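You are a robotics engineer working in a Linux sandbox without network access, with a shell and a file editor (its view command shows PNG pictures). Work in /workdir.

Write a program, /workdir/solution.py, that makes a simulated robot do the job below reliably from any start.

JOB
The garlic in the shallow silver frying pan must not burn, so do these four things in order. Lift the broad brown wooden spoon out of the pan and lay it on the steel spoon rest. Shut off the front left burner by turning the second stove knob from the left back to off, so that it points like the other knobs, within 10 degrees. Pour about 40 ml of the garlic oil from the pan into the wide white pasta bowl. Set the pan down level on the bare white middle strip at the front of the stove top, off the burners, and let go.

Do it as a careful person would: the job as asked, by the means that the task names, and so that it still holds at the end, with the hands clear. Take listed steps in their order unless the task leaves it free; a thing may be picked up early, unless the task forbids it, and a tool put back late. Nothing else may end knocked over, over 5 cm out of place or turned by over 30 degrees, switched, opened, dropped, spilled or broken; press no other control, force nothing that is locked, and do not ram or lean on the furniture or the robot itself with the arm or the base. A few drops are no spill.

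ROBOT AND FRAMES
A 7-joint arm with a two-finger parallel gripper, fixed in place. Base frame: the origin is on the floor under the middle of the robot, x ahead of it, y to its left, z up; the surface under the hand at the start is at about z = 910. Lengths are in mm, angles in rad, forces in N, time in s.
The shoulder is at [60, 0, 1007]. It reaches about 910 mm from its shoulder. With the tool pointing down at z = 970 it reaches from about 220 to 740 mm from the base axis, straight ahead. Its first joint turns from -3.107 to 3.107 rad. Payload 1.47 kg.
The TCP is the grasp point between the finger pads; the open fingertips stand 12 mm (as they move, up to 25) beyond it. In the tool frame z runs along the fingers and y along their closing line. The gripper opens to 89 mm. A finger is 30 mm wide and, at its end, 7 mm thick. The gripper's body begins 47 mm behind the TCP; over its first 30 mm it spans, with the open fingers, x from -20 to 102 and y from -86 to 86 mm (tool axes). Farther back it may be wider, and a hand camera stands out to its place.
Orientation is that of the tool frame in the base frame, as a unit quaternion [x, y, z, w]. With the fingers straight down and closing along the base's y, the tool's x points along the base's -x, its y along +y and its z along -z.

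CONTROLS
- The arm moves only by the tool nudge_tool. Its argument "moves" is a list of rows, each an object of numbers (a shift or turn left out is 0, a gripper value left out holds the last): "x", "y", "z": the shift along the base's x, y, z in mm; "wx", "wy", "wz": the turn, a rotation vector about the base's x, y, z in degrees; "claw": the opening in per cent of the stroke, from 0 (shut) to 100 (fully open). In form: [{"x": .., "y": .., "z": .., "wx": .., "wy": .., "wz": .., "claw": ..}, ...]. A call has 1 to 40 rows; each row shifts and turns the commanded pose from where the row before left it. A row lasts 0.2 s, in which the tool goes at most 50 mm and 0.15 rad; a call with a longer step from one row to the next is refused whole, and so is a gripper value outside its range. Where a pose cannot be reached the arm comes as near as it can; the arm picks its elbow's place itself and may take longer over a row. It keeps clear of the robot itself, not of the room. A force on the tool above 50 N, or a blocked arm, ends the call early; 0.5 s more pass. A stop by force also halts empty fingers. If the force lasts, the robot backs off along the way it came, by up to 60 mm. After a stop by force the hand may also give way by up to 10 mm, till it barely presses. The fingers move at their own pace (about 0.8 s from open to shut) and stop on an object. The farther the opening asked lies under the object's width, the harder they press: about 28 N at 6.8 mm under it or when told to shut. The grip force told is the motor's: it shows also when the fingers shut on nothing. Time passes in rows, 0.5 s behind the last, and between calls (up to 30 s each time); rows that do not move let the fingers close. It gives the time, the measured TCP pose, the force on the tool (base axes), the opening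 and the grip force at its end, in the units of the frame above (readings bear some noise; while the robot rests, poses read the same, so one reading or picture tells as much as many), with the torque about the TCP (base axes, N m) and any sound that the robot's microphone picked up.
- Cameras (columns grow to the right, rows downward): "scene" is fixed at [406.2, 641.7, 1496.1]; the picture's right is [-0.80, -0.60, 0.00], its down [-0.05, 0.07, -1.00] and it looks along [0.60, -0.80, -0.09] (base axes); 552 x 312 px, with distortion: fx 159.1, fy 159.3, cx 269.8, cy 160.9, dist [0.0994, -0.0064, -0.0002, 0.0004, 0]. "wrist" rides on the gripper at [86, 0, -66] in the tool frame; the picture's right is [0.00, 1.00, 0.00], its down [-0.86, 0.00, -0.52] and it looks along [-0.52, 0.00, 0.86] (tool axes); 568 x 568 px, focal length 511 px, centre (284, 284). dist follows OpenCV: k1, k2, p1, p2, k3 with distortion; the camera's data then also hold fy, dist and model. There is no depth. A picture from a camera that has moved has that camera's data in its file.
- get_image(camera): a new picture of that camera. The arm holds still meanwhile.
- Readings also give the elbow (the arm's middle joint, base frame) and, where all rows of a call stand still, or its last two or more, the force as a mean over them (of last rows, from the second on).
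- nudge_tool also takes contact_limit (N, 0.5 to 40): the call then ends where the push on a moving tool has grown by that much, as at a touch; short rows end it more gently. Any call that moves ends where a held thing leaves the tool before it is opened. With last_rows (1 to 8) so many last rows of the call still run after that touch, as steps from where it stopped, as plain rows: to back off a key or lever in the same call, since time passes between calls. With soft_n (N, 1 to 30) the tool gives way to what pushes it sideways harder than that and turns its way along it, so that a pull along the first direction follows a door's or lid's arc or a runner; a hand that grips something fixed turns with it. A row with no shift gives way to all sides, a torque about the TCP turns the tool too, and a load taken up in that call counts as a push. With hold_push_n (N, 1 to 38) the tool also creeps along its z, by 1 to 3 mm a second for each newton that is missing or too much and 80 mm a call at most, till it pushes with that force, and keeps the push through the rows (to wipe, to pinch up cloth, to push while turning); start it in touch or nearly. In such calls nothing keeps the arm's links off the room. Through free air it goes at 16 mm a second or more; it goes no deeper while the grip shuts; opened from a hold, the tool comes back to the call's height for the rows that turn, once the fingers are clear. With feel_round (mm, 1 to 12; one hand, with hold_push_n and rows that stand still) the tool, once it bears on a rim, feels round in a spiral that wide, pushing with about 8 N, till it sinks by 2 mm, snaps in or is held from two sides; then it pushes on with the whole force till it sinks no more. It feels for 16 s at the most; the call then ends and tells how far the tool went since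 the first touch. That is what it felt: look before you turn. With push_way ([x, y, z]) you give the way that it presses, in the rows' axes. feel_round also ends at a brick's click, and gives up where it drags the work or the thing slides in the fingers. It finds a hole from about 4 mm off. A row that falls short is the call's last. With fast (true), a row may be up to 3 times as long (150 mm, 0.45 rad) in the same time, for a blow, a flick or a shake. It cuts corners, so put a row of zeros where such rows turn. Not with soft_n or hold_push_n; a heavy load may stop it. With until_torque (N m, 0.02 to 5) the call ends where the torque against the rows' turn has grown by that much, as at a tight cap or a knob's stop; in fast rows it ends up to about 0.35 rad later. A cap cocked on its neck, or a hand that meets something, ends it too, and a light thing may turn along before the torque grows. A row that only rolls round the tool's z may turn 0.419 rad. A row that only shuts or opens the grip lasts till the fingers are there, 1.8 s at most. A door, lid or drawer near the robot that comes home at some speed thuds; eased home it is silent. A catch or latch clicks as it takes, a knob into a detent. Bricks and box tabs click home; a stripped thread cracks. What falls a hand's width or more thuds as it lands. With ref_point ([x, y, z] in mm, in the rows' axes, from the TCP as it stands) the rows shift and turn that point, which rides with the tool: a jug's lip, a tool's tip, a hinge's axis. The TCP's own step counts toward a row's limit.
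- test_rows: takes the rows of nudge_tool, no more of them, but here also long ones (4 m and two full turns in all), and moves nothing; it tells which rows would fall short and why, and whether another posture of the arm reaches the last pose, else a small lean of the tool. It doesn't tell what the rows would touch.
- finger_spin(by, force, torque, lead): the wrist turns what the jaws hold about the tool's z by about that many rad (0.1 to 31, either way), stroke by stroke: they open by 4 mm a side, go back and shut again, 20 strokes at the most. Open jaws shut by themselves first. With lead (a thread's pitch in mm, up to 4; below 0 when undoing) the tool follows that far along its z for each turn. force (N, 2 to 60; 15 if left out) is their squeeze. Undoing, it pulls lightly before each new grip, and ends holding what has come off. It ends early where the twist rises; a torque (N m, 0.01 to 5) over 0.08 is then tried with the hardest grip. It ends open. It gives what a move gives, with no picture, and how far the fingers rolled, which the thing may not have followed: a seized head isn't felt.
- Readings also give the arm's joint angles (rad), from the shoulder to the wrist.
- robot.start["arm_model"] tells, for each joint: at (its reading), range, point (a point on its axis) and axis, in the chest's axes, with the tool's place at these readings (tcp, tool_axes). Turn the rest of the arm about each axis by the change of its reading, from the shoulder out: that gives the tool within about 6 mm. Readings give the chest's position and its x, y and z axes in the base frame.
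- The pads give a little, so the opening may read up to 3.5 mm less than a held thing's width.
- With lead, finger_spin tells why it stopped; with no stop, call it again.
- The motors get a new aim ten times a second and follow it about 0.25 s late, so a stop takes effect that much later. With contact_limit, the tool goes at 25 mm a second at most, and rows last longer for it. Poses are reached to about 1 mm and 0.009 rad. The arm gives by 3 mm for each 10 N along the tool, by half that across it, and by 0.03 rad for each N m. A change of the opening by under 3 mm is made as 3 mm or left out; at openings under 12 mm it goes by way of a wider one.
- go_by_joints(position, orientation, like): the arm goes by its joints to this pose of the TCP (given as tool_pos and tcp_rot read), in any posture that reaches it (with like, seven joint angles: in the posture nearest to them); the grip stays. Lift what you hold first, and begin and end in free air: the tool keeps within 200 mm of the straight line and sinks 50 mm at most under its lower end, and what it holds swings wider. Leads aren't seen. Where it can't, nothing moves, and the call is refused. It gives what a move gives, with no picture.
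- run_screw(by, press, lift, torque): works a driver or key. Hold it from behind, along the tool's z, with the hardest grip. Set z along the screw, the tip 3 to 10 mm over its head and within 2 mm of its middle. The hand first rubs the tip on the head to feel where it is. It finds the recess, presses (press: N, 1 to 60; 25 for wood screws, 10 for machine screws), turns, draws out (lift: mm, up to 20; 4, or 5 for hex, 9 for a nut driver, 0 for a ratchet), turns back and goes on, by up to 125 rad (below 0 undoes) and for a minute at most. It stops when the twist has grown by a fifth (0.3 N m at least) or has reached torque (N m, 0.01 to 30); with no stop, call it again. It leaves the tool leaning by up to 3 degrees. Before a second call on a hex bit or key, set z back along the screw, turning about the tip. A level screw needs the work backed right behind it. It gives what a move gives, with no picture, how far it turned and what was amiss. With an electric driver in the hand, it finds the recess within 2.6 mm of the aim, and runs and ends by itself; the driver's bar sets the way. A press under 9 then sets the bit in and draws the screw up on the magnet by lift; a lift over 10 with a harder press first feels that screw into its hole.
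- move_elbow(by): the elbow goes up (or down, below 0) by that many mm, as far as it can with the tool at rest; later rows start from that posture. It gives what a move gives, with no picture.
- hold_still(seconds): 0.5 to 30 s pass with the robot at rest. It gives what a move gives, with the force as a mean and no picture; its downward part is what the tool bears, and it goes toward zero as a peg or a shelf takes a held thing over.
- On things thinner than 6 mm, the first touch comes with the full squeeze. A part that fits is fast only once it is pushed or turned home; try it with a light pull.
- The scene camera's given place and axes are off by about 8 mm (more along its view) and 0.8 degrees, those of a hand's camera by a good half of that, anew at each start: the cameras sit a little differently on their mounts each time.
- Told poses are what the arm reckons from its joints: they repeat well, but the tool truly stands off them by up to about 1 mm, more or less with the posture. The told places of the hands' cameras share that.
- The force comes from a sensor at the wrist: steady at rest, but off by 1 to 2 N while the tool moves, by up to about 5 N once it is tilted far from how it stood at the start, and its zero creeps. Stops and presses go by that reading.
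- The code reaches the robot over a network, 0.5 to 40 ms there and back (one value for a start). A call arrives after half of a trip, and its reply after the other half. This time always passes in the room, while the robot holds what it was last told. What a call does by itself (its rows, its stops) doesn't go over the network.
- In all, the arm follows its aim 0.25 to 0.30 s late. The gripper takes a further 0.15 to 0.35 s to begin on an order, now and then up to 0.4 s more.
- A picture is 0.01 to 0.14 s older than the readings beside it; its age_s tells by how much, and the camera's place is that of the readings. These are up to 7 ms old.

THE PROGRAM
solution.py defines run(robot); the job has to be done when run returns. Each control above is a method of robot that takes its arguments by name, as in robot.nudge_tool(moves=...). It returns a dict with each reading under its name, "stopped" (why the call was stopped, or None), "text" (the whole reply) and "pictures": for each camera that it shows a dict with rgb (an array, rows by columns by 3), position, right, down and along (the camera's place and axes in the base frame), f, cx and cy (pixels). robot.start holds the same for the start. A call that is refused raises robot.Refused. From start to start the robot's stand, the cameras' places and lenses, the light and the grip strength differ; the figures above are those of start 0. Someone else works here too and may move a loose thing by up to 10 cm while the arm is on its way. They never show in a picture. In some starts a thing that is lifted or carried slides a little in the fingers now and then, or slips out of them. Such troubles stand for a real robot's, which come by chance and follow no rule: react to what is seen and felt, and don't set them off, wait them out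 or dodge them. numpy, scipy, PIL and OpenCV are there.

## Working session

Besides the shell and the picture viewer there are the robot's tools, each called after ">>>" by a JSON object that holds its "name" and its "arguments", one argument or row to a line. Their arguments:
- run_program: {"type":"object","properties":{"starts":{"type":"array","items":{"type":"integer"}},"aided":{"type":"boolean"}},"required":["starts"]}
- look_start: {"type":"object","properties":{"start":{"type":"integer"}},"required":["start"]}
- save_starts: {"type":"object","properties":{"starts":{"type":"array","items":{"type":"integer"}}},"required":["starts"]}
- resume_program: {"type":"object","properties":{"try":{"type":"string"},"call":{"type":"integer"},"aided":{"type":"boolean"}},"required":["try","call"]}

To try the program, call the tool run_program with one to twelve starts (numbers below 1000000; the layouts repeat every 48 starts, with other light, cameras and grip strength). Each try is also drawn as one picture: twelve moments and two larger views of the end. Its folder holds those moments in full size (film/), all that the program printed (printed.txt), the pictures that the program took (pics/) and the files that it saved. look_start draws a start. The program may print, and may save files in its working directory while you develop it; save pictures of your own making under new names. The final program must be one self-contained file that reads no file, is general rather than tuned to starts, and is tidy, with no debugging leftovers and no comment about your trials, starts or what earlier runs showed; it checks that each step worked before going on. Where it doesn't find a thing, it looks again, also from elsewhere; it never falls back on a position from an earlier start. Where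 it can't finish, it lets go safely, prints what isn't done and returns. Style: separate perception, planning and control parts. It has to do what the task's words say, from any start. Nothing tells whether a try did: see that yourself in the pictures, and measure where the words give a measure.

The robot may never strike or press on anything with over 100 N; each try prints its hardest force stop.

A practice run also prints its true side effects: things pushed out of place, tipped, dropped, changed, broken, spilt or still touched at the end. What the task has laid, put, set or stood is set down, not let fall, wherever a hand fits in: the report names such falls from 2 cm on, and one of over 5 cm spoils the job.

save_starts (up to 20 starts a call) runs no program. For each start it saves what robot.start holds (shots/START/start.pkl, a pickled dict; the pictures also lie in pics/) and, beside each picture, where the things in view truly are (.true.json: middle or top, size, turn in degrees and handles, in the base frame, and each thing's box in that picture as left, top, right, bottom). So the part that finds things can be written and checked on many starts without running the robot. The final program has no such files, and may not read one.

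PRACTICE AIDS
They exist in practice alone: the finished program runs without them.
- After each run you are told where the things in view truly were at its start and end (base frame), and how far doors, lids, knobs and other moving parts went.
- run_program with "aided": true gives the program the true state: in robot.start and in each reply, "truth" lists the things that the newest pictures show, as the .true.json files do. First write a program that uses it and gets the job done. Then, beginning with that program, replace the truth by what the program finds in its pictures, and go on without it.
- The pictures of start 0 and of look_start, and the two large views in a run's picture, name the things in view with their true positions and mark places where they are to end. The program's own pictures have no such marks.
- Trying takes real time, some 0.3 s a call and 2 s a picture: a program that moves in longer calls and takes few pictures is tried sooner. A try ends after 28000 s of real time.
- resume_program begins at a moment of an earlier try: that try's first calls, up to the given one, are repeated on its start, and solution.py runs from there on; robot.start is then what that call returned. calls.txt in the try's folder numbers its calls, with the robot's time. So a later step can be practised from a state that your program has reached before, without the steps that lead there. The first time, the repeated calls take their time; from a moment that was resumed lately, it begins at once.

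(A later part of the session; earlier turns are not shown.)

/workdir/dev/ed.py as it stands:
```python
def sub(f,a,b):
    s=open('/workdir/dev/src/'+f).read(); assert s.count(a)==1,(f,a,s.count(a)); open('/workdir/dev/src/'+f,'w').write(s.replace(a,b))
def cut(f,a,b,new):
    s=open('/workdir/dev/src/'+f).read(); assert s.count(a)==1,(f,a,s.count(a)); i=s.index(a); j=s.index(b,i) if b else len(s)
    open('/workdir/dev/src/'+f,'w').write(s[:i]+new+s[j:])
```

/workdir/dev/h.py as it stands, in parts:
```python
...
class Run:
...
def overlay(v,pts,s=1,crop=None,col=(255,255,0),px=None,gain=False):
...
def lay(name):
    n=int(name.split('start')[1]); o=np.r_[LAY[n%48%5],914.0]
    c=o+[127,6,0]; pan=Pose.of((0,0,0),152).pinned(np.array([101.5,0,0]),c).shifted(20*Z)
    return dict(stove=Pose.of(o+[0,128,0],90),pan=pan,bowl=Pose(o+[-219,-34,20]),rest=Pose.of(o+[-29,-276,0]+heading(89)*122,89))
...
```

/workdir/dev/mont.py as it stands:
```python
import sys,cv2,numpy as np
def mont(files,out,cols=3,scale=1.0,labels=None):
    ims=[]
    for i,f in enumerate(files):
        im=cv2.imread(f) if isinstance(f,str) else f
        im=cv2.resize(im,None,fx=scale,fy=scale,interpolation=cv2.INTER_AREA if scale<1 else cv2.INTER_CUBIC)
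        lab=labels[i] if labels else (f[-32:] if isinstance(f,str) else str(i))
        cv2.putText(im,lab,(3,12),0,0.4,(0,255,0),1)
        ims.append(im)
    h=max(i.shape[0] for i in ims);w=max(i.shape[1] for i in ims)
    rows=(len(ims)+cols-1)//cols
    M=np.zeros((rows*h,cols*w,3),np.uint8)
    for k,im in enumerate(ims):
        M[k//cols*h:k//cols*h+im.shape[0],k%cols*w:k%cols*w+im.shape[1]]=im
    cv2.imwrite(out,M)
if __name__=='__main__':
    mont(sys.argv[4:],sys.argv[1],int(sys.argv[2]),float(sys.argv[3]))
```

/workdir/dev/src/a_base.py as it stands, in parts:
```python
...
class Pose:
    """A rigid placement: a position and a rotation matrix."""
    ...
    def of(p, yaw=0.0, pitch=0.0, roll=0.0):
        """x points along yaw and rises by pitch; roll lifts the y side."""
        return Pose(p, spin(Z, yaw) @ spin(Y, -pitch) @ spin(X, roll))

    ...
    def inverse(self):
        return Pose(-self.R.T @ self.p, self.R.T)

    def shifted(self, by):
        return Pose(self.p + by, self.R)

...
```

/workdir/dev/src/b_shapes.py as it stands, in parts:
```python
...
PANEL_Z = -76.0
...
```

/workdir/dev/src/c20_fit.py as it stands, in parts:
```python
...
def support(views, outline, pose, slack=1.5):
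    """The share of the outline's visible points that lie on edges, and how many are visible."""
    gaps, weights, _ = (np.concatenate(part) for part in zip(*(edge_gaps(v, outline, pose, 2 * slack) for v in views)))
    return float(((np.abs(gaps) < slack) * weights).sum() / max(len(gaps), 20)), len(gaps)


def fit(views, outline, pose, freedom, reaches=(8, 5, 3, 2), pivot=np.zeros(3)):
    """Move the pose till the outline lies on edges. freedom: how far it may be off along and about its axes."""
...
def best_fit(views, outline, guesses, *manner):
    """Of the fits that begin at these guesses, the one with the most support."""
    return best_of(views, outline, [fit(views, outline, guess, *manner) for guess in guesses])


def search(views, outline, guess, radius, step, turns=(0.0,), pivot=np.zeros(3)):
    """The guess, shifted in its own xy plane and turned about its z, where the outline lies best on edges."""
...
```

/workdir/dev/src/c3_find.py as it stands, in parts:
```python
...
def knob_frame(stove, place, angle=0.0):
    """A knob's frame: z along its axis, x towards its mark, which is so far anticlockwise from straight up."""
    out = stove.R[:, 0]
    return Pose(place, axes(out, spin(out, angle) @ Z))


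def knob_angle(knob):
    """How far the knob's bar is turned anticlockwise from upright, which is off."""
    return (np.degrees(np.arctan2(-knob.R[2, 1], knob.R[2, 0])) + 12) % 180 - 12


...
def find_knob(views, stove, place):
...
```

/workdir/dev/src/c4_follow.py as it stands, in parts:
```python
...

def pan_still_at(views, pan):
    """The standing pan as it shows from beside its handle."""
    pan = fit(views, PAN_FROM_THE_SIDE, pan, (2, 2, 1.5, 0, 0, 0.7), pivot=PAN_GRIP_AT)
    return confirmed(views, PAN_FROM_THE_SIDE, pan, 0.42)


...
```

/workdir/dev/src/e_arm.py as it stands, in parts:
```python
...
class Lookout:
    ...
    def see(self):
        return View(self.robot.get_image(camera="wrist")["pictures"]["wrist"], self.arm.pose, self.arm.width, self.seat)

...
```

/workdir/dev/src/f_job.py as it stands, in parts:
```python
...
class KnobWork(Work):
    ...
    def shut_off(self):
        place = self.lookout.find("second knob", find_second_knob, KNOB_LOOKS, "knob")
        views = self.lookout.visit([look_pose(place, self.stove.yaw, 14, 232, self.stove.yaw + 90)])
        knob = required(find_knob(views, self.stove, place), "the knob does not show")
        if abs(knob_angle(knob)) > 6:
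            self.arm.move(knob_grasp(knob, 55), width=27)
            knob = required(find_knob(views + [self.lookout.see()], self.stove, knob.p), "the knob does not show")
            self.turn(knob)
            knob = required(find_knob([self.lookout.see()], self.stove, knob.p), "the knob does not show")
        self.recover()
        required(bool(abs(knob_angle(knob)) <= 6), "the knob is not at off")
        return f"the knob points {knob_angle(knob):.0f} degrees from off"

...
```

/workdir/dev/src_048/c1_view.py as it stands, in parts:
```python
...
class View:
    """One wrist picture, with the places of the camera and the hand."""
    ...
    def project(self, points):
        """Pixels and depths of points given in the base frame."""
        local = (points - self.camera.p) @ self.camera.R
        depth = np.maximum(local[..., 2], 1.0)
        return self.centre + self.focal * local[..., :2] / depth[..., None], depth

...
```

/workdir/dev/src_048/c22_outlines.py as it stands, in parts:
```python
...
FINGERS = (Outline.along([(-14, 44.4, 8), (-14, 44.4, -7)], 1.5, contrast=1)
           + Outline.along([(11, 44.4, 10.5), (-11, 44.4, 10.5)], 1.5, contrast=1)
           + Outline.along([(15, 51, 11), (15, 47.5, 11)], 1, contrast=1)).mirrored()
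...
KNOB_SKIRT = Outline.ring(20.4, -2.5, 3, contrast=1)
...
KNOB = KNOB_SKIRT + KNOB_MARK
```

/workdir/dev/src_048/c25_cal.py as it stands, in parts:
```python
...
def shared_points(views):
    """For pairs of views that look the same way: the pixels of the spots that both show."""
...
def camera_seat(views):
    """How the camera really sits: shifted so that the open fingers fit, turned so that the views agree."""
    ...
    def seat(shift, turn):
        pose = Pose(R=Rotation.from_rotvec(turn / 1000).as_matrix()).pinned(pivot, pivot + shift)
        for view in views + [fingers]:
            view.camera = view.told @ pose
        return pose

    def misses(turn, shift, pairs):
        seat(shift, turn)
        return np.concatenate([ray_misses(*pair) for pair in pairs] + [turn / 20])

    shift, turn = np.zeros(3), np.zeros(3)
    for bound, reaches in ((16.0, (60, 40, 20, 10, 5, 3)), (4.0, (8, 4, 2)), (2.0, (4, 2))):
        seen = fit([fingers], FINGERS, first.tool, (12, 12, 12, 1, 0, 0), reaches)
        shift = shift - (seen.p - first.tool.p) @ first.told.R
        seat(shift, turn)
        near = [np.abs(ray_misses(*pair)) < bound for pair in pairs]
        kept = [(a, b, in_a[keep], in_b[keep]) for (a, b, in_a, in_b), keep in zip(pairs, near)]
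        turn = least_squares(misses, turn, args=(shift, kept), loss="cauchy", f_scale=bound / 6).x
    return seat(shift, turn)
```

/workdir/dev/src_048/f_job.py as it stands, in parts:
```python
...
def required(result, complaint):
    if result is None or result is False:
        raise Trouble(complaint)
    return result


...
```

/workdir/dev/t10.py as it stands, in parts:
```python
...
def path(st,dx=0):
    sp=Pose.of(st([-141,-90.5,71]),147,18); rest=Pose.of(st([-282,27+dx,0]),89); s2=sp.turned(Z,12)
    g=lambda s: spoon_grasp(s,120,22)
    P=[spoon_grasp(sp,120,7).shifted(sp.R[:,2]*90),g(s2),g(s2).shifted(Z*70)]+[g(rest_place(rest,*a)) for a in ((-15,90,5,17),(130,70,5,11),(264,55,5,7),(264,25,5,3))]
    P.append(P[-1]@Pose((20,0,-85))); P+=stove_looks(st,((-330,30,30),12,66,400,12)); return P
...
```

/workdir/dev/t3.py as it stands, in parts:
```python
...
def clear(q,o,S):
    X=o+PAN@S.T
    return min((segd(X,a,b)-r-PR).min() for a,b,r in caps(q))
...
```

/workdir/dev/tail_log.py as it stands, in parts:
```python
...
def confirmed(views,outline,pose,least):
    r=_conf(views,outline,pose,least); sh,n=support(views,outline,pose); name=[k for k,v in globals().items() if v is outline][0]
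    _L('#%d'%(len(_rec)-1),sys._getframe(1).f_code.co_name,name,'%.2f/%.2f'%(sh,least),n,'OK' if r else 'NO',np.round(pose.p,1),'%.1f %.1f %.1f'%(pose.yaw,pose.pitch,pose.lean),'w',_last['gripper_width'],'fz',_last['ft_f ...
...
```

View /workdir/runs/051_start109/film.png

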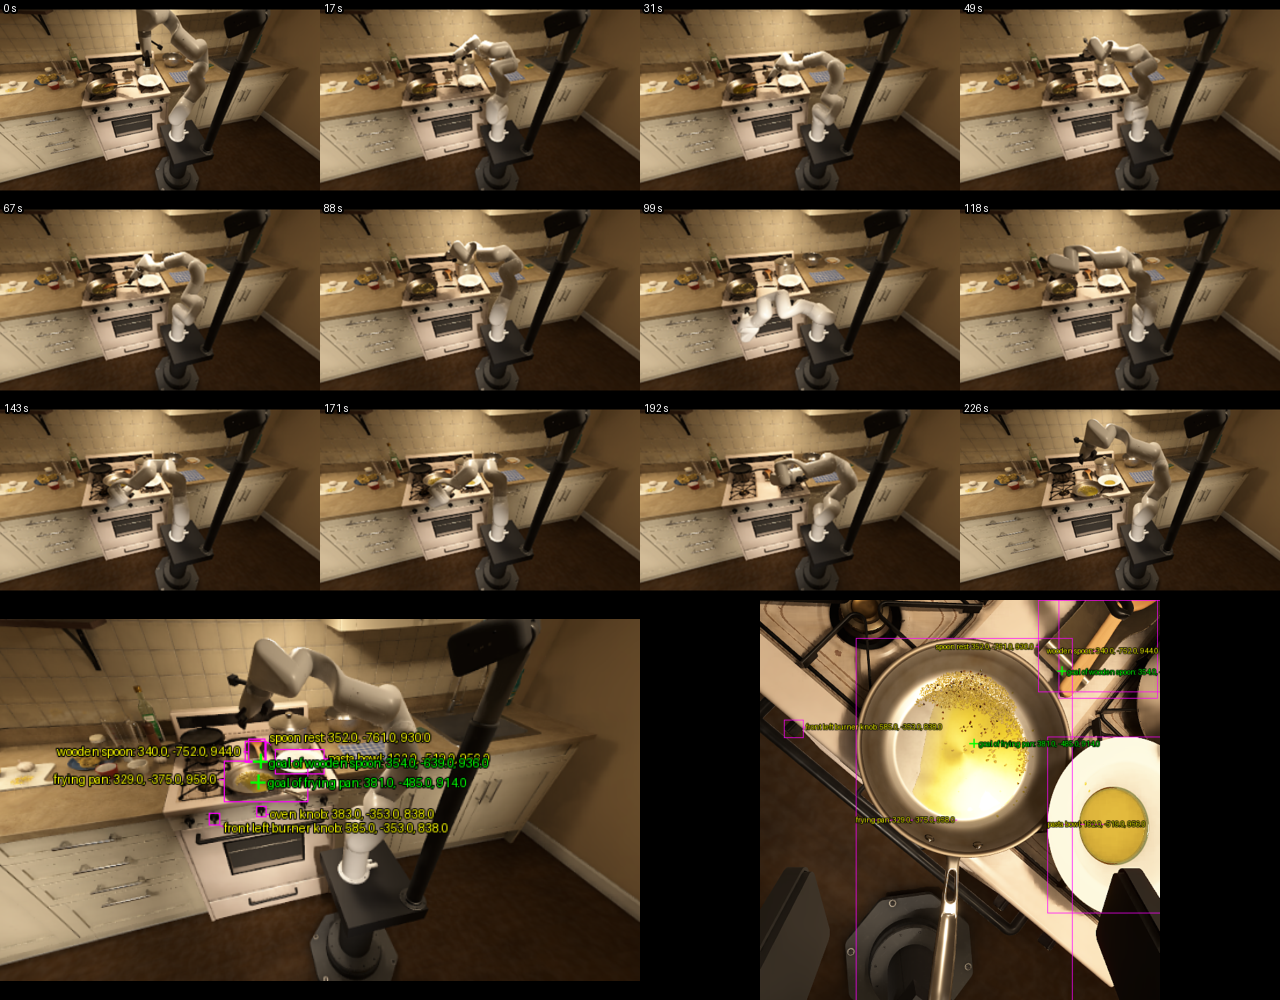

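```bash
cd /workdir/dev; cat > t50.py <<'E'
from h import *
r=Run('051_start110'); V=r.v
st=lay('051_start110')['stove']
ims=[]
for i in (19,20,21,23,24):
    print(i,V[i].tag,V[i].tool.p)
stove=Pose.of((331,-356,914),89.7)
k0=find_knob([V[20]],stove,np.array([534.7,-354.2,839.5]))
k=search([V[20],V[21]],KNOB_SKIRT,knob_frame(stove,k0.p),21,3)
print(k.p)
for i in (20,21):
    px=V[i].project(k0.p)[0].astype(int)
    c=(px[0]-110,px[1]-110,px[0]+110,px[1]+110)
    ims.append(overlay(V[i],[k0(KNOB.points)],3,c,px=[(V[i].project(k(KNOB_SKIRT.points))[0],(0,0,255))],gain=True))
cv2.imwrite('/tmp/m.png',np.hstack(ims))
E
python3 t50.py; grep -h "find_knob" ../runs/05[01]*/log.txt ../runs/049*/log.txt | cut -c1-100
```

```text
19 visit<find [ 529.1 -112.8  994.6]
20 visit<shut_off [ 497.3 -231.3  872.4]
21 shut_off<persist [ 534.9 -268.5  840.4]
23 visit<shut_off [ 495.9 -231.5  872.5]
24 shut_off<persist [ 535.8 -272.3  839.1]
[ 535.4 -355.2  839.3]
53.5 #14 find_knob KNOB 0.77/0.40 64 OK [ 485.8 -310.4  839.2] -0.1 -3.7 90.0 w 88.8 fz -0.5
55.5 #15 find_knob KNOB 0.74/0.40 128 OK [ 485.5 -307.4  839.9] -0.1 -0.7 90.0 w 27.3 fz -0.3
68.3 #16 find_knob KNOB 0.68/0.40 64 OK [ 485.5 -308.6  838.1] -0.1 89.2 90.0 w 32.3 fz -0.6
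62.3 #15 find_knob KNOB 0.72/0.40 64 OK [ 485.3 -408.2  838.9] -0.2 0.6 90.0 w 88.9 fz -0.1
64.3 #16 find_knob KNOB 0.59/0.40 128 OK [ 485.2 -410.9  838.6] -0.2 -3.1 90.0 w 26.8 fz 0.1
76.0 #17 find_knob KNOB 0.69/0.40 64 OK [ 485.3 -407.3  839.8] 179.8 88.8 90.0 w 32.5 fz 0.1
53.7 #14 find_knob KNOB 0.70/0.40 64 OK [ 534.4 -307.5  838.1] -0.0 1.9 90.0 w 88.8 fz -3.0
55.8 #15 find_knob KNOB 0.71/0.40 128 OK [ 534.3 -307.5  838.1] -0.0 -1.7 90.0 w 26.9 fz -2.0
67.4 #16 find_knob KNOB 0.63/0.40 64 OK [ 534.7 -309.3  836.4] -0.0 88.5 90.0 w 32.3 fz -2.3
53.1 #14 find_knob KNOB 0.70/0.40 64 OK [ 584.1 -356.9  839.1] 0.0 2.1 90.0 w 88.7 fz 4.6
55.1 #15 find_knob KNOB 0.66/0.40 128 OK [ 584.  -357.7  839. ] 0.0 -1.8 90.0 w 27.2 fz 4.5
68.5 #16 find_knob KNOB 0.66/0.40 64 OK [ 585.2 -359.2  837.3] 0.0 88.5 90.0 w 31.6 fz 4.5
71.2 #20 find_knob KNOB 0.64/0.40 64 OK [ 534.3 -357.7  839. ] -0.4 0.7 90.0 w 88.8 fz 0.6
73.2 #21 find_knob KNOB 0.66/0.40 128 OK [ 534.  -357.7  838.9] -0.4 -2.3 90.0 w 27.3 fz 0.1
86.5 #22 find_knob KNOB 0.62/0.40 64 OK [ 534.5 -358.   837.9] -0.4 89.1 90.0 w 32.3 fz 0.1
54.1 #14 find_knob KNOB 0.69/0.40 64 OK [ 485.5 -308.8  839.7] -0.1 1.6 90.0 w 88.3 fz 0.1
56.2 #15 find_knob KNOB 0.74/0.40 128 OK [ 485.4 -307.   840. ] -0.1 1.2 90.0 w 27.1 fz 1.1
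69.4 #16 find_knob KNOB 0.68/0.40 64 OK [ 485.  -308.8  838.2] -0.1 88.2 90.0 w 32.0 fz 0.8
60.0 #14 find_knob KNOB 0.78/0.40 64 OK [ 535.4 -359.3  839.2] -0.1 0.8 90.0 w 88.9 fz 0.6
62.0 #15 find_knob KNOB 0.79/0.40 128 OK [ 535.2 -357.5  840. ] -0.1 -1.4 90.0 w 26.6 fz 0.7
75.9 #16 find_knob KNOB 0.66/0.40 64 OK [ 535.  -359.2  837.8] -0.1 88.9 90.0 w 32.4 fz 0.6
57.0 #14 find_knob KNOB 0.71/0.40 64 OK [ 486.1 -307.3  839.4] -0.0 1.9 90.0 w 88.8 fz -0.4
59.0 #15 find_knob KNOB 0.60/0.40 128 OK [ 485.9 -310.5  839.2] -0.0 -1.7 90.0 w 27.3 fz -0.4
70.5 #16 find_knob KNOB 0.68/0.40 64 OK [ 485.5 -308.6  838.1] -0.0 89.2 90.0 w 32.3 fz -0.4
95.3 #22 find_knob KNOB 0.66/0.40 64 OK [ 584.  -356.9  839. ] -0.1 2.4 90.0 w 88.4 fz 4.9
97.3 #23 find_knob KNOB 0.67/0.40 128 OK [ 583.9 -357.9  838.7] -0.1 -2.0 90.0 w 27.2 fz 4.4
109.0 #24 find_knob KNOB 0.66/0.40 64 OK [ 584.9 -357.8  837.8] -0.1 88.8 90.0 w 32.5 fz 4.2
73.4 #20 find_knob KNOB 0.64/0.40 64 OK [ 534.7 -354.2  839.5] -0.3 1.8 90.0 w 88.8 fz 0.6
75.4 #21 find_knob KNOB 0.32/0.40 128 NO [ 538.4 -357.3  836.2] -0.3 14.2 90.0 w 26.5 fz 0.0
86.4 #23 find_knob KNOB 0.75/0.40 64 OK [ 534.7 -357.6  838.7] -0.3 0.0 90.0 w 88.8 fz 0.6
88.4 #24 find_knob KNOB 0.69/0.40 128 OK [ 534.4 -357.9  838.7] -0.3 -2.3 90.0 w 27.3 fz 0.1
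100.2 #25 find_knob KNOB 0.62/0.40 64 OK [ 534.6 -358.4  838.4] -0.3 89.1 90.0 w 32.3 fz 0.2
59.9 #14 find_knob KNOB 0.64/0.40 64 OK [ 485.7 -308.3  839.7] -0.1 2.1 90.0 w 88.3 fz 0.1
61.9 #15 find_knob KNOB 0.55/0.40 128 OK [ 485.6 -310.2  839.5] -0.1 -2.8 90.0 w 27.1 fz 1.0
75.3 #16 find_knob KNOB 0.63/0.40 64 OK [ 485.3 -308.4  837.5] -0.1 88.4 90.0 w 31.5 fz 0.8
56.5 #13 find_knob KNOB 0.70/0.40 64 OK [ 482.7 -307.1  837.7] 0.2 3.4 90.0 w 89.0 fz 0.0
58.6 #14 find_knob KNOB 0.69/0.40 128 OK [ 482.4 -307.8  837.7] 0.2 -1.1 90.0 w 26.2 fz -0.1
70.5 #15 find_knob KNOB 0.69/0.40 64 OK [ 483.4 -309.5  838.5] -179.8 88.6 90.0 w 32.3 fz -0.2
59.8 #14 find_knob KNOB 0.62/0.40 64 OK [ 484.5 -405.9  838.6] 0.0 1.6 90.0 w 88.8 fz -0.3
61.8 #15 find_knob KNOB 0.70/0.40 128 OK [ 484.5 -406.5  838.5] 0.0 -2.1 90.0 w 26.8 fz -0.1
73.2 #16 find_knob KNOB 0.64/0.40 64 OK [ 485.1 -403.4  839.9] -180.0 89.0 90.0 w 32.4 fz 0.2
56.4 #13 find_knob KNOB 0.62/0.40 64 OK [ 534.6 -307.6  839.6] -0.1 2.3 90.0 w 88.8 fz 0.4
58.4 #14 find_knob KNOB 0.67/0.40 128 OK [ 534.5 -307.5  839.4] -0.1 -2.0 90.0 w 27.1 fz 0.5
71.7 #15 find_knob KNOB 0.65/0.40 64 OK [ 534.6 -307.4  838.9] -0.1 88.1 90.0 w 32.4 fz 0.1
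53.6 #13 find_knob KNOB 0.75/0.40 64 OK [ 585.5 -358.   841. ] -0.5 0.8 90.0 w 88.8 fz 0.0
56.4 #14 find_knob KNOB 0.68/0.40 128 OK [ 585.4 -356.8  840.9] -0.5 0.4 90.0 w 26.8 fz -0.2
69.7 #15 find_knob KNOB 0.61/0.40 64 OK [ 584.6 -358.4  837.7] -0.5 89.1 90.0 w 32.4 fz 0.2
53.1 #13 find_knob KNOB 0.76/0.40 64 OK [ 535.3 -359.8  839.6] -0.3 1.0 90.0 w 88.9 fz 0.7
55.1 #14 find_knob KNOB 0.79/0.40 128 OK [ 535.3 -357.3  840.3] -0.3 -1.3 90.0 w 26.6 fz 0.6
68.5 #15 find_knob KNOB 0.67/0.40 64 OK [ 534.5 -357.5  838.4] -0.3 89.1 90.0 w 31.7 fz 0.4
52.1 #13 find_knob KNOB 0.70/0.40 64 OK [ 486.1 -306.7  839.5] 0.0 2.6 90.0 w 88.8 fz -0.5
54.1 #14 find_knob KNOB 0.71/0.40 128 OK [ 485.8 -307.5  839.6] 0.0 -1.5 90.0 w 27.3 fz -0.4
65.5 #15 find_knob KNOB 0.69/0.40 64 OK [ 485.8 -308.7  838.2] 0.0 88.9 90.0 w 32.3 fz -0.5
```

View /tmp/m.png

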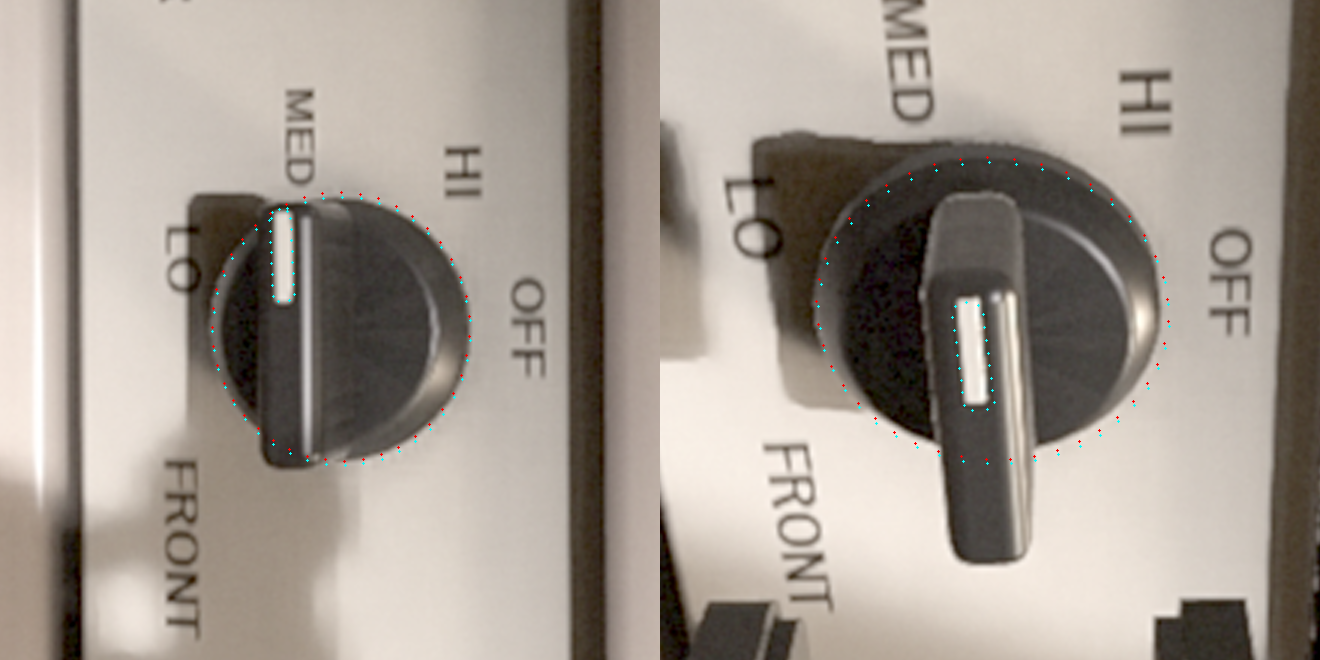

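```bash
cd /workdir/dev; head -24 ../runs/051_start110/log.txt | cut -c1-150; python3 - <<'E'
from ed import *
sub('c4_follow','''def pan_still_at(''','''def knob_still_at(views, knob):
    return confirmed(views, KNOB, fit(views, KNOB, knob, (4, 4, 4, 0, 0, 6), (9, 6, 4, 3, 2, 2)), 0.4)


def pan_still_at(''')
E
cat ed.py
```

```text
0.0 brightest_bearing -77.0 []
5.4 #1 find_stove STOVE 0.41/0.22 332 OK [ 321.5 -345.   914. ] 90.4 0.0 0.0 w 88.8 fz 0.1
16.3 #6 refine_stove STOVE 0.28/0.38 924 NO [ 340.9 -356.4  914. ] 90.7 0.0 0.0 w 88.8 fz 0.6
21.8 #7 find_stove STOVE 0.44/0.22 357 OK [ 342.2 -353.1  914. ] 90.0 0.0 0.0 w 88.8 fz -0.1
33.4 #12 refine_stove STOVE 0.59/0.38 810 OK [ 333.9 -356.7  914. ] 89.7 0.0 0.0 w 88.8 fz 0.6
33.4 #12 find_spoon SPOON 0.66/0.30 610 OK [ 422.7 -499.1  985.6] 146.5 17.1 17.4 w 88.8 fz 0.6
33.4 #12 find_rest REST 0.63/0.35 322 OK [ 304.6 -639.9  914. ] 88.9 0.0 0.0 w 88.8 fz 0.6
33.4 #12 find_pan PAN_HANDLE 0.77/0.55 287 OK [ 548.2 -528.2  935.1] 151.6 0.0 0.0 w 88.8 fz 0.6
33.4 #12 find_pan PAN_RIM 0.86/0.33 411 OK [ 548.2 -528.2  935.1] 151.6 0.0 0.0 w 88.8 fz 0.6
41.3 #13 spoon_still_at SPOON 0.80/0.40 161 OK [ 423.7 -499.1  985.7] 147.0 17.0 17.4 w 31.9 fz 0.7
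51.1 #14 spoon_sag SPOON 0.84/0.55 69 OK [ 424.2 -499.2 1050. ] 160.3 20.8 21.1 w 21.6 fz 0.1
51.1 spoon_sag 0.0 []
54.5 #15 spoon_sag SPOON 0.82/0.55 66 OK [ 276.6 -479.6 1044.6] 94.1 17.7 18.1 w 21.6 fz -0.4
54.5 spoon_sag 0.0 []
57.8 #16 spoon_sag SPOON 0.89/0.55 62 OK [ 295.4 -755.2  987. ] 93.9 6.9 7.9 w 21.6 fz -0.3
57.8 spoon_sag 0.0 []
57.8 #16 rest_still_at REST 0.58/0.30 60 OK [ 304.2 -639.6  914.1] 89.0 0.0 0.0 w 21.6 fz -0.3
59.6 #17 spoon_sag SPOON 0.89/0.55 63 OK [ 295.4 -753.9  953. ] 94.3 3.1 4.9 w 21.6 fz -0.5
59.6 spoon_sag 0.0 []
61.1 STOP stopped in row 5: the force on the tool changed by as much as was aske [-0.1  0.7  1.2]
67.0 #18 spoon_near SPOON 0.84/0.40 164 OK [ 295.9 -754.5  946.9] 94.1 2.5 4.8 w 88.8 fz 0.1
73.4 #20 find_knob KNOB 0.64/0.40 64 OK [ 534.7 -354.2  839.5] -0.3 1.8 90.0 w 88.8 fz 0.6
75.4 #21 find_knob KNOB 0.32/0.40 128 NO [ 538.4 -357.3  836.2] -0.3 14.2 90.0 w 26.5 fz 0.0
86.4 #23 find_knob KNOB 0.75/0.40 64 OK [ 534.7 -357.6  838.7] -0.3 0.0 90.0 w 88.8 fz 0.6
def sub(f,a,b):
    s=open('/workdir/dev/src/'+f).read(); assert s.count(a)==1,(f,a,s.count(a)); open('/workdir/dev/src/'+f,'w').write(s.replace(a,b))
def cut(f,a,b,new):
    s=open('/workdir/dev/src/'+f).read(); assert s.count(a)==1,(f,a,s.count(a)); i=s.index(a); j=s.index(b,i) if b else len(s)
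    open('/workdir/dev/src/'+f,'w').write(s[:i]+new+s[j:])Traceback (most recent call last):
  File "<stdin>", line 2, in <module>
  File "/workdir/dev/ed.py", line 2, in sub
    s=open('/workdir/dev/src/'+f).read(); assert s.count(a)==1,(f,a,s.count(a)); open('/workdir/dev/src/'+f,'w').write(s.replace(a,b))
      ~~~~^^^^^^^^^^^^^^^^^^^^^^^
FileNotFoundError: [Errno 2] No such file or directory: '/workdir/dev/src/c4_follow'
```

```bash
cd /workdir/dev; python3 - <<'E'
from ed import *
sub('c4_follow.py','''def pan_still_at(''','''def knob_still_at(views, knob):
    return confirmed(views, KNOB, fit(views, KNOB, knob, (4, 4, 4, 0, 0, 6), (9, 6, 4, 3, 2, 2)), 0.4)


def pan_still_at(''')
sub('f_job.py','''knob = required(find_knob(views + [self.lookout.see()], self.stove, knob.p), "the knob does not show")''','''knob = required(knob_still_at(views + [self.lookout.see()], knob), "the knob does not show")''')
E
cat > t51.py <<'E'
from h import *
for name in sorted(os.path.basename(d) for d in glob.glob('/workdir/runs/0[45]*') if os.path.exists(d+'/rec.pkl') and d.split('/')[-1]>='048'):
    r=Run(name); V=r.v
    idx=[i for i,v in enumerate(V) if v.tag=='visit<shut_off']
    for i in idx:
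        stove=lay(name)['stove']
        k0=find_knob([V[i]],stove,stove([0,-204,PANEL_Z]))
        k1=knob_still_at([V[i],V[i+1]],k0)
        print(name,np.round(stove.inverse()(k0.p),1),'%.1f'%knob_angle(k0),k1 and np.round(stove.inverse()(k1.p),1),k1 and '%.1f %.2f'%(knob_angle(k1),support([V[i],V[i+1]],KNOB,k1)[0]))
E
python3 t51.py
cat > t52.py <<'E'
from h import *
r=Run('051_start110'); V=r.v
for idx in ([0,1,2,3,4,5,6],[1,7,8,9,10,11,12]):
    W=[View(V[i].picture,V[i].tool,V[i].jaw_width,Pose()) for i in idx]
    s=camera_seat(W); print(s.p,Rotation.from_matrix(s.R).as_rotvec(degrees=True).round(2),[len(p[2]) for p in shared_points(W)])
    b=dict(W[0].picture,rgb=np.max([v.rgb for v in W],axis=0)); f=View(b,W[0].tool,W[0].jaw_width,s); f.clear[:]=255
    print(support([f],FINGERS,W[0].tool))
    cv2.imwrite('/tmp/f%d.png'%idx[0],overlay(f,[W[0].tool(FINGERS.points)],2,(0,330,568,568),gain=True))
cv2.imwrite('/tmp/m.png',np.vstack([cv2.imread('/tmp/f0.png'),cv2.imread('/tmp/f1.png')]))
E
python3 t52.py
```

```text
048_start100 [  -0.5 -205.3  -75.2] 88.5 [  -0.6 -205.1  -75. ] 91.2 0.71
048_start101 [  -3.9 -201.1  -76.7] 92.1 [  -1.7 -201.   -76.2] 91.5 0.73
048_start101 [  -0.5 -201.1  -75.9] 90.5 [   1.1 -201.   -75.7] 89.7 0.58
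048_start101 [  -0.6 -201.3  -76.2] 88.1 [  -1.  -201.3  -76.2] 88.5 0.80
049_start101 [  -4.  -201.6  -76.9] 89.3 [  -0.8 -201.4  -76.3] 90.9 0.70
049_start102 [   0.2 -203.6  -75.6] 88.7 [   0.7 -203.6  -75.5] 91.7 0.73
049_start103 [  -0.5 -203.6  -74.4] 87.7 [  -0.4 -203.5  -74.6] 87.2 0.70
049_start104 [  -0.2 -204.5  -72.8] 88.9 [   0.5 -204.5  -73.2] 88.9 0.74
049_start105 [  -1.  -204.4  -74.2] 87.7 [  -0.  -204.4  -73.8] 90.8 0.77
049_start106 [  -0.4 -205.1  -74.6] 87.7 [  -0.2 -204.9  -74.4] 90.9 0.73
050_start106 [  -4.3 -204.8  -74.9] 94.1 [  -0.7 -204.4  -74. ] 91.5 0.70
050_start107 [  -0.5 -204.3  -74.9] 89.0 [  -0.7 -204.2  -75.2] 89.6 0.74
050_start108 [  -0.5 -203.4  -75.9] 88.1 [  -0.4 -203.3  -75.9] 91.2 0.72
050_start109 [  -0.6 -203.1  -75. ] 88.2 [  -0.5 -203.   -75. ] 88.0 0.72
050_start110 [  -0.2 -203.2  -74.9] 89.1 [  -0.5 -203.1  -75.1] 89.0 0.70
050_start111 [  -3.7 -204.6  -74.4] 89.8 [  -0.1 -204.4  -74.1] 88.4 0.75
051_start105 [  -3.4 -204.4  -74.9] 90.1 [  -0.5 -204.2  -74.1] 90.9 0.79
051_start106 [  -0.6 -205.   -74.7] 88.2 [   0.3 -204.8  -74.3] 91.2 0.70
051_start109 [  -0.5 -203.   -75.1] 87.9 [  -0.6 -203.   -75.3] 87.9 0.73
051_start110 [   0.1 -203.8  -75.1] 89.7 [  -0.6 -203.7  -75.3] 91.6 0.69
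051_start110 [  -0.  -203.7  -75.1] 89.8 [  -0.6 -203.5  -75.3] 91.7 0.69
051_start111 [  -0.6 -204.6  -74.2] 87.6 [   0.3 -204.5  -74.4] 88.2 0.72
[-2.3  3.3 16.8] [0.5 1.  0.1] [67, 74, 41, 17, 29, 33, 23, 24, 152, 329, 134, 77, 26, 29, 48, 37, 27, 43, 182, 24, 142]
(0.5952380895614624, 42)
[ 7.7 -5.4 -1.8] [0.3 0.2 0.6] [22, 47, 23, 141, 290, 165, 29, 14, 5, 6, 8, 75, 27, 23, 62, 43, 35, 60, 186, 42, 187]
(1.0, 51)
```

View /tmp/m.png

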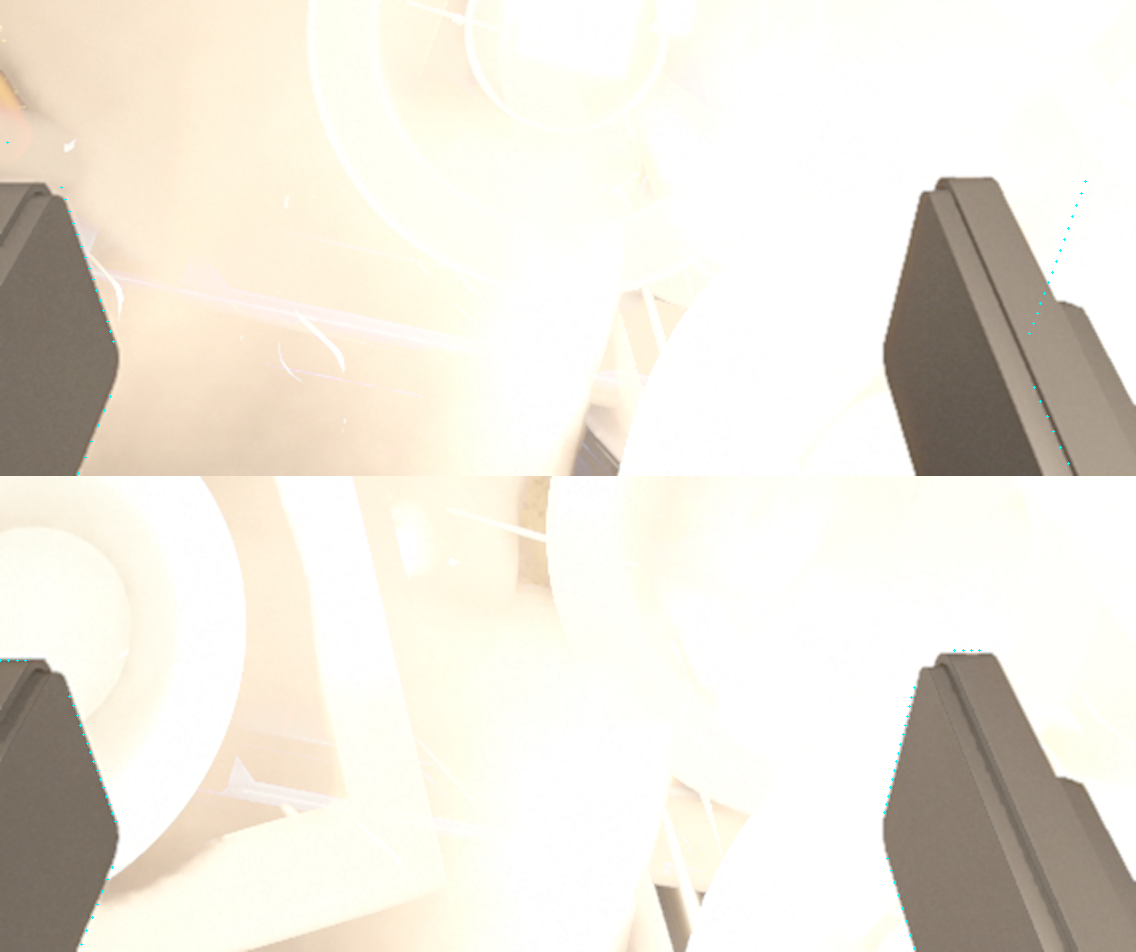

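```bash
cd /workdir/dev; python3 - <<'E'
from ed import *
cut('c25_cal.py','''    shift, turn = np.zeros(3), np.zeros(3)
''','''        shift = shift - (seen''','''    shift, turn = np.zeros(3), np.zeros(3)
    guesses = [first.tool.shifted(first.told.R @ (right, down, 0)) for right in range(-12, 13, 4) for down in (-8, 0, 8)]
    for bound, reaches in ((16.0, (32, 20, 10, 5, 3)), (4.0, (8, 4, 2)), (2.0, (4, 2))):
        seen = best_fit([fingers], FINGERS, guesses, (12, 12, 12, 1, 0, 0), reaches)
        guesses = [first.tool]
''')
E
cat > t53.py <<'E'
from h import *
import multiprocessing as mp
def one(name):
    r=Run(name); V=r.v
    n=[i for i,v in enumerate(V) if not (v.tag.endswith('survey') or v.tag.endswith('look_over') or v.tag[:4] in('scan','surv'))][0]
    idx=list(range(7))
    W=[View(V[i].picture,V[i].tool,V[i].jaw_width,Pose()) for i in idx]
    t=time.time(); s=camera_seat(W); t=time.time()-t
    b=dict(W[0].picture,rgb=np.max([v.rgb for v in W],axis=0)); f=View(b,W[0].tool,W[0].jaw_width,s); f.clear[:]=255
    return name,s.p,Rotation.from_matrix(s.R).as_rotvec(degrees=True).round(2),r.seat.p,support([f],FINGERS,W[0].tool),round(t,1)
names=sorted(os.path.basename(d) for d in glob.glob('/workdir/runs/0[45]*') if os.path.exists(d+'/rec.pkl') and d.split('/')[-1]>='046')
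with mp.Pool(4) as p:
    for x in p.imap(one,names): print(*x)
E
nproc; python3 t53.py
```

```text
2
046_start12 [ 2.9 -1.8  2.9] [ 0.1  0.3 -0.6] [ 4.7 -1.   3.6] (1.0, 56) 2.5
046_start13 [-1.   2.6 -9.7] [ 0.3  0.3 -0.6] [-1.5  2.5 -9.9] (1.0, 58) 2.3
046_start14 [1.3 3.7 3.3] [0.6 0.2 0.1] [2.6 4.7 3.8] (1.0, 58) 2.5
046_start15 [-0.5 -0.9 -6. ] [-0.4  0.3 -0.2] [-0.7 -1.  -6. ] (1.0, 58) 2.3
046_start16 [-0.6 -3.2  3.9] [ 0.1 -0.2 -0. ] [-1.7 -3.9  3.7] (1.0, 52) 2.4multiprocessing.pool.RemoteTraceback: 
"""
Traceback (most recent call last):
  File "/workdir/dev/t53.py", line 4, in one
    r=Run(name); V=r.v
  File "/workdir/dev/h.py", line 10, in __init__
    seat=camera_seat([View(r['pic'],Pose(*r['tool']),r['w'],Pose()) for r in s.rec if r['tag'][:4] in('scan','surv') or r['tag'].endswith('survey')]); pickle.dump((seat.p,seat.R),open(s.dir+'/seat.pkl','wb'))
  File "/workdir/dev/src/c25_cal.py", line 30, in camera_seat
    first = views[0]
            ~~~~~^^^
IndexError: list index out of range
"""

The above exception was the direct cause of the following exception:

Traceback (most recent call last):
  File "/workdir/dev/t53.py", line 13, in <module>
    for x in p.imap(one,names): print(*x)
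             ~~~~~~^^^^^^^^^^^
IndexError: list index out of range
```

```bash
cd /workdir/dev; sed -i "s/>='046'/>='048'/" t53.py; python3 t53.py
```

```text
048_start100 [-2.  -0.4 -4.2] [0.2 0.7 0.4] [-2.  -0.4 -4.2] (1.0, 58) 2.9
048_start101 [ 1.7 -1.2  4.6] [ 0.1 -0.3 -0.4] [ 1.7 -1.2  4.6] (1.0, 54) 2.1
049_start101 [ 1.8 -1.1  4.5] [ 0.1 -0.5 -0.5] [ 1.8 -1.1  4.5] (0.46296295523643494, 54) 2.8
049_start102 [-3.1  8.8  8.4] [-0.1  0.4 -0.4] [-3.6  9.2  8.1] (1.0, 57) 2.6
049_start103 [ 0.7  2.4 -4.7] [ 0.2 -0.1 -0.4] [ 0.7  2.4 -4.7] (1.0, 58) 1.8
049_start104 [ 0.9 -1.3 -6. ] [-0.4  0.2  0.9] [ 0.9 -1.3 -6. ] (0.3448275923728943, 58) 2.6
049_start105 [ 0.7 -8.  -3.2] [-0.3  0.2  0.1] [ 0.7 -8.  -3.2] (1.0, 54) 2.6
049_start106 [ 3.2 -2.4  6.4] [ 0.9 -0.1  0.2] [ 3.2 -2.4  6.4] (1.0, 48) 2.4
050_start106 [ 3.4 -2.5  6.4] [ 0.9 -0.1  0.3] [ 3.4 -2.5  6.4] (1.0, 49) 2.8
050_start107 [0.6 1.  0.7] [ 0.3  0.2 -0.1] [0.2 0.3 0.9] (1.0, 58) 1.9
050_start108 [-2.8 -2.2 -3.7] [-0.3  0.4  0.1] [-2.8 -2.2 -3.7] (1.0, 58) 2.4
050_start109 [-1.4  1.4 -1.7] [-0.4  0.1 -0.3] [-1.4  1.4 -1.7] (1.0, 58) 2.5
050_start110 [ 7.6 -5.8 -1.9] [0.  0.2 0.4] [ 7.6 -5.9 -1.6] (1.0, 51) 2.5
050_start111 [-3.2  1.1 -8.1] [-0.1 -0.1  0.8] [-3.2  1.1 -8.1] (1.0, 58) 2.7
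051_start105 [ 0.4 -7.8 -3.3] [-0.2  0.2 -0.1] [ 0.4 -7.8 -3.3] (1.0, 54) 2.7
051_start106 [ 3.4 -2.4  6.4] [ 0.9 -0.   0.3] [ 3.4 -2.4  6.4] (1.0, 48) 1.4
051_start109 [-1.3  1.3 -1.7] [-0.4  0.1 -0.2] [-1.3  1.3 -1.7] (1.0, 58) 1.2
051_start110 [ 7.8 -5.5 -2. ] [0.2 0.2 0.6] [ 7.7 -5.4 -1.8] (1.0, 51) 1.5
051_start111 [-3.3  1.1 -8.1] [-0.1 -0.1  0.6] [-3.3  1.1 -8.1] (1.0, 58) 1.1
```

```bash
cd /workdir/dev; cat kin.py | head -60; ls *.py | tr '\n' ' '
```

```text
import numpy as np,pickle
from scipy.spatial.transform import Rotation as Rot
from scipy.optimize import least_squares
from lib import *
def rodr(a,t):
    K=np.array([[0,-a[2],a[1]],[a[2],0,-a[0]],[-a[1],a[0],0]]); return np.eye(3)+np.sin(t)*K+(1-np.cos(t))*K@K
class Kin:
    def __init__(s,start):
        m=start['arm_model']; c=np.array(start['chest position'])
        s.at=np.array(m['at']); s.lim=np.array(m['range']); s.pt=np.array(m['point'])+c; s.ax=np.array([unit(a) for a in m['axis']])
        s.tcp=np.array(m['tcp'])+c; s.R0=Rot.from_matrix(np.array(m['tool_axes']).T).as_matrix()
    def fk(s,q,full=False):
        R=np.eye(3); t=np.zeros(3); P=[];A=[]
        for i in range(7):
            P.append(R@s.pt[i]+t); A.append(R@s.ax[i])
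            Ri=rodr(s.ax[i],q[i]-s.at[i]); t=t+R@(s.pt[i]-Ri@s.pt[i]); R=R@Ri
        if full: return R@s.tcp+t,R@s.R0,np.array(P),np.array(A)
        return R@s.tcp+t,R@s.R0
    def ik(s,p,R,q0,it=60,margin=0.03):
        q=np.array(q0,float)
        for _ in range(it):
            pc,Rc,P,A=s.fk(q,True)
            e=np.r_[(p-pc)/300,Rot.from_matrix(R@Rc.T).as_rotvec()]
            if np.abs(e).max()<3e-4: return q,True
            J=np.vstack([np.cross(A,pc-P).T/300,A.T])
            free=np.ones(7,bool)
            for _ in range(3):
                Jf=J*free; dq=Jf.T@np.linalg.solve(Jf@Jf.T+1e-3*np.eye(6),e)
                dq*=min(1,0.4/np.abs(dq).max())
                bad=free&((q+dq<s.lim[:,0]+margin)|(q+dq>s.lim[:,1]-margin))
                if not bad.any(): break
                free&=~bad
            q=np.clip(q+dq,s.lim[:,0]+margin,s.lim[:,1]-margin)
        return q,False
K=Kin(pickle.load(open('/workdir/shots/0/start.pkl','rb')))
if __name__=='__main__':
    np.set_printoptions(precision=2,suppress=True,linewidth=200)
    print(K.fk([-1.98,-1.57,1.6,1.82,0.37,1.42,2.92]))
    print(K.fk(np.zeros(7),True))
    print(K.fk([0,0,0,1,0,0,0],True))
aided1.py an.py ba.py build.py collect.py ed.py exp2.py exp3.py exp4.py exp5.py exp_grip.py geo.py h.py kin.py lib.py m1.py m2.py m3.py m4.py mont.py rec.py shape.py t1.py t10.py t11.py t12.py t13.py t14.py t15.py t16.py t17.py t18.py t19.py t2.py t20.py t21.py t22.py t23.py t24.py t25.py t26.py t27.py t28.py t29.py t3.py t30.py t31.py t32.py t33.py t34.py t35.py t36.py t37.py t38.py t39.py t4.py t40.py t41.py t42.py t43.py t44.py t45.py t46.py t5.py t50.py t51.py t52.py t53.py t6.py t7.py t8.py t9.py tab.py tail_log.py x.py 
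```

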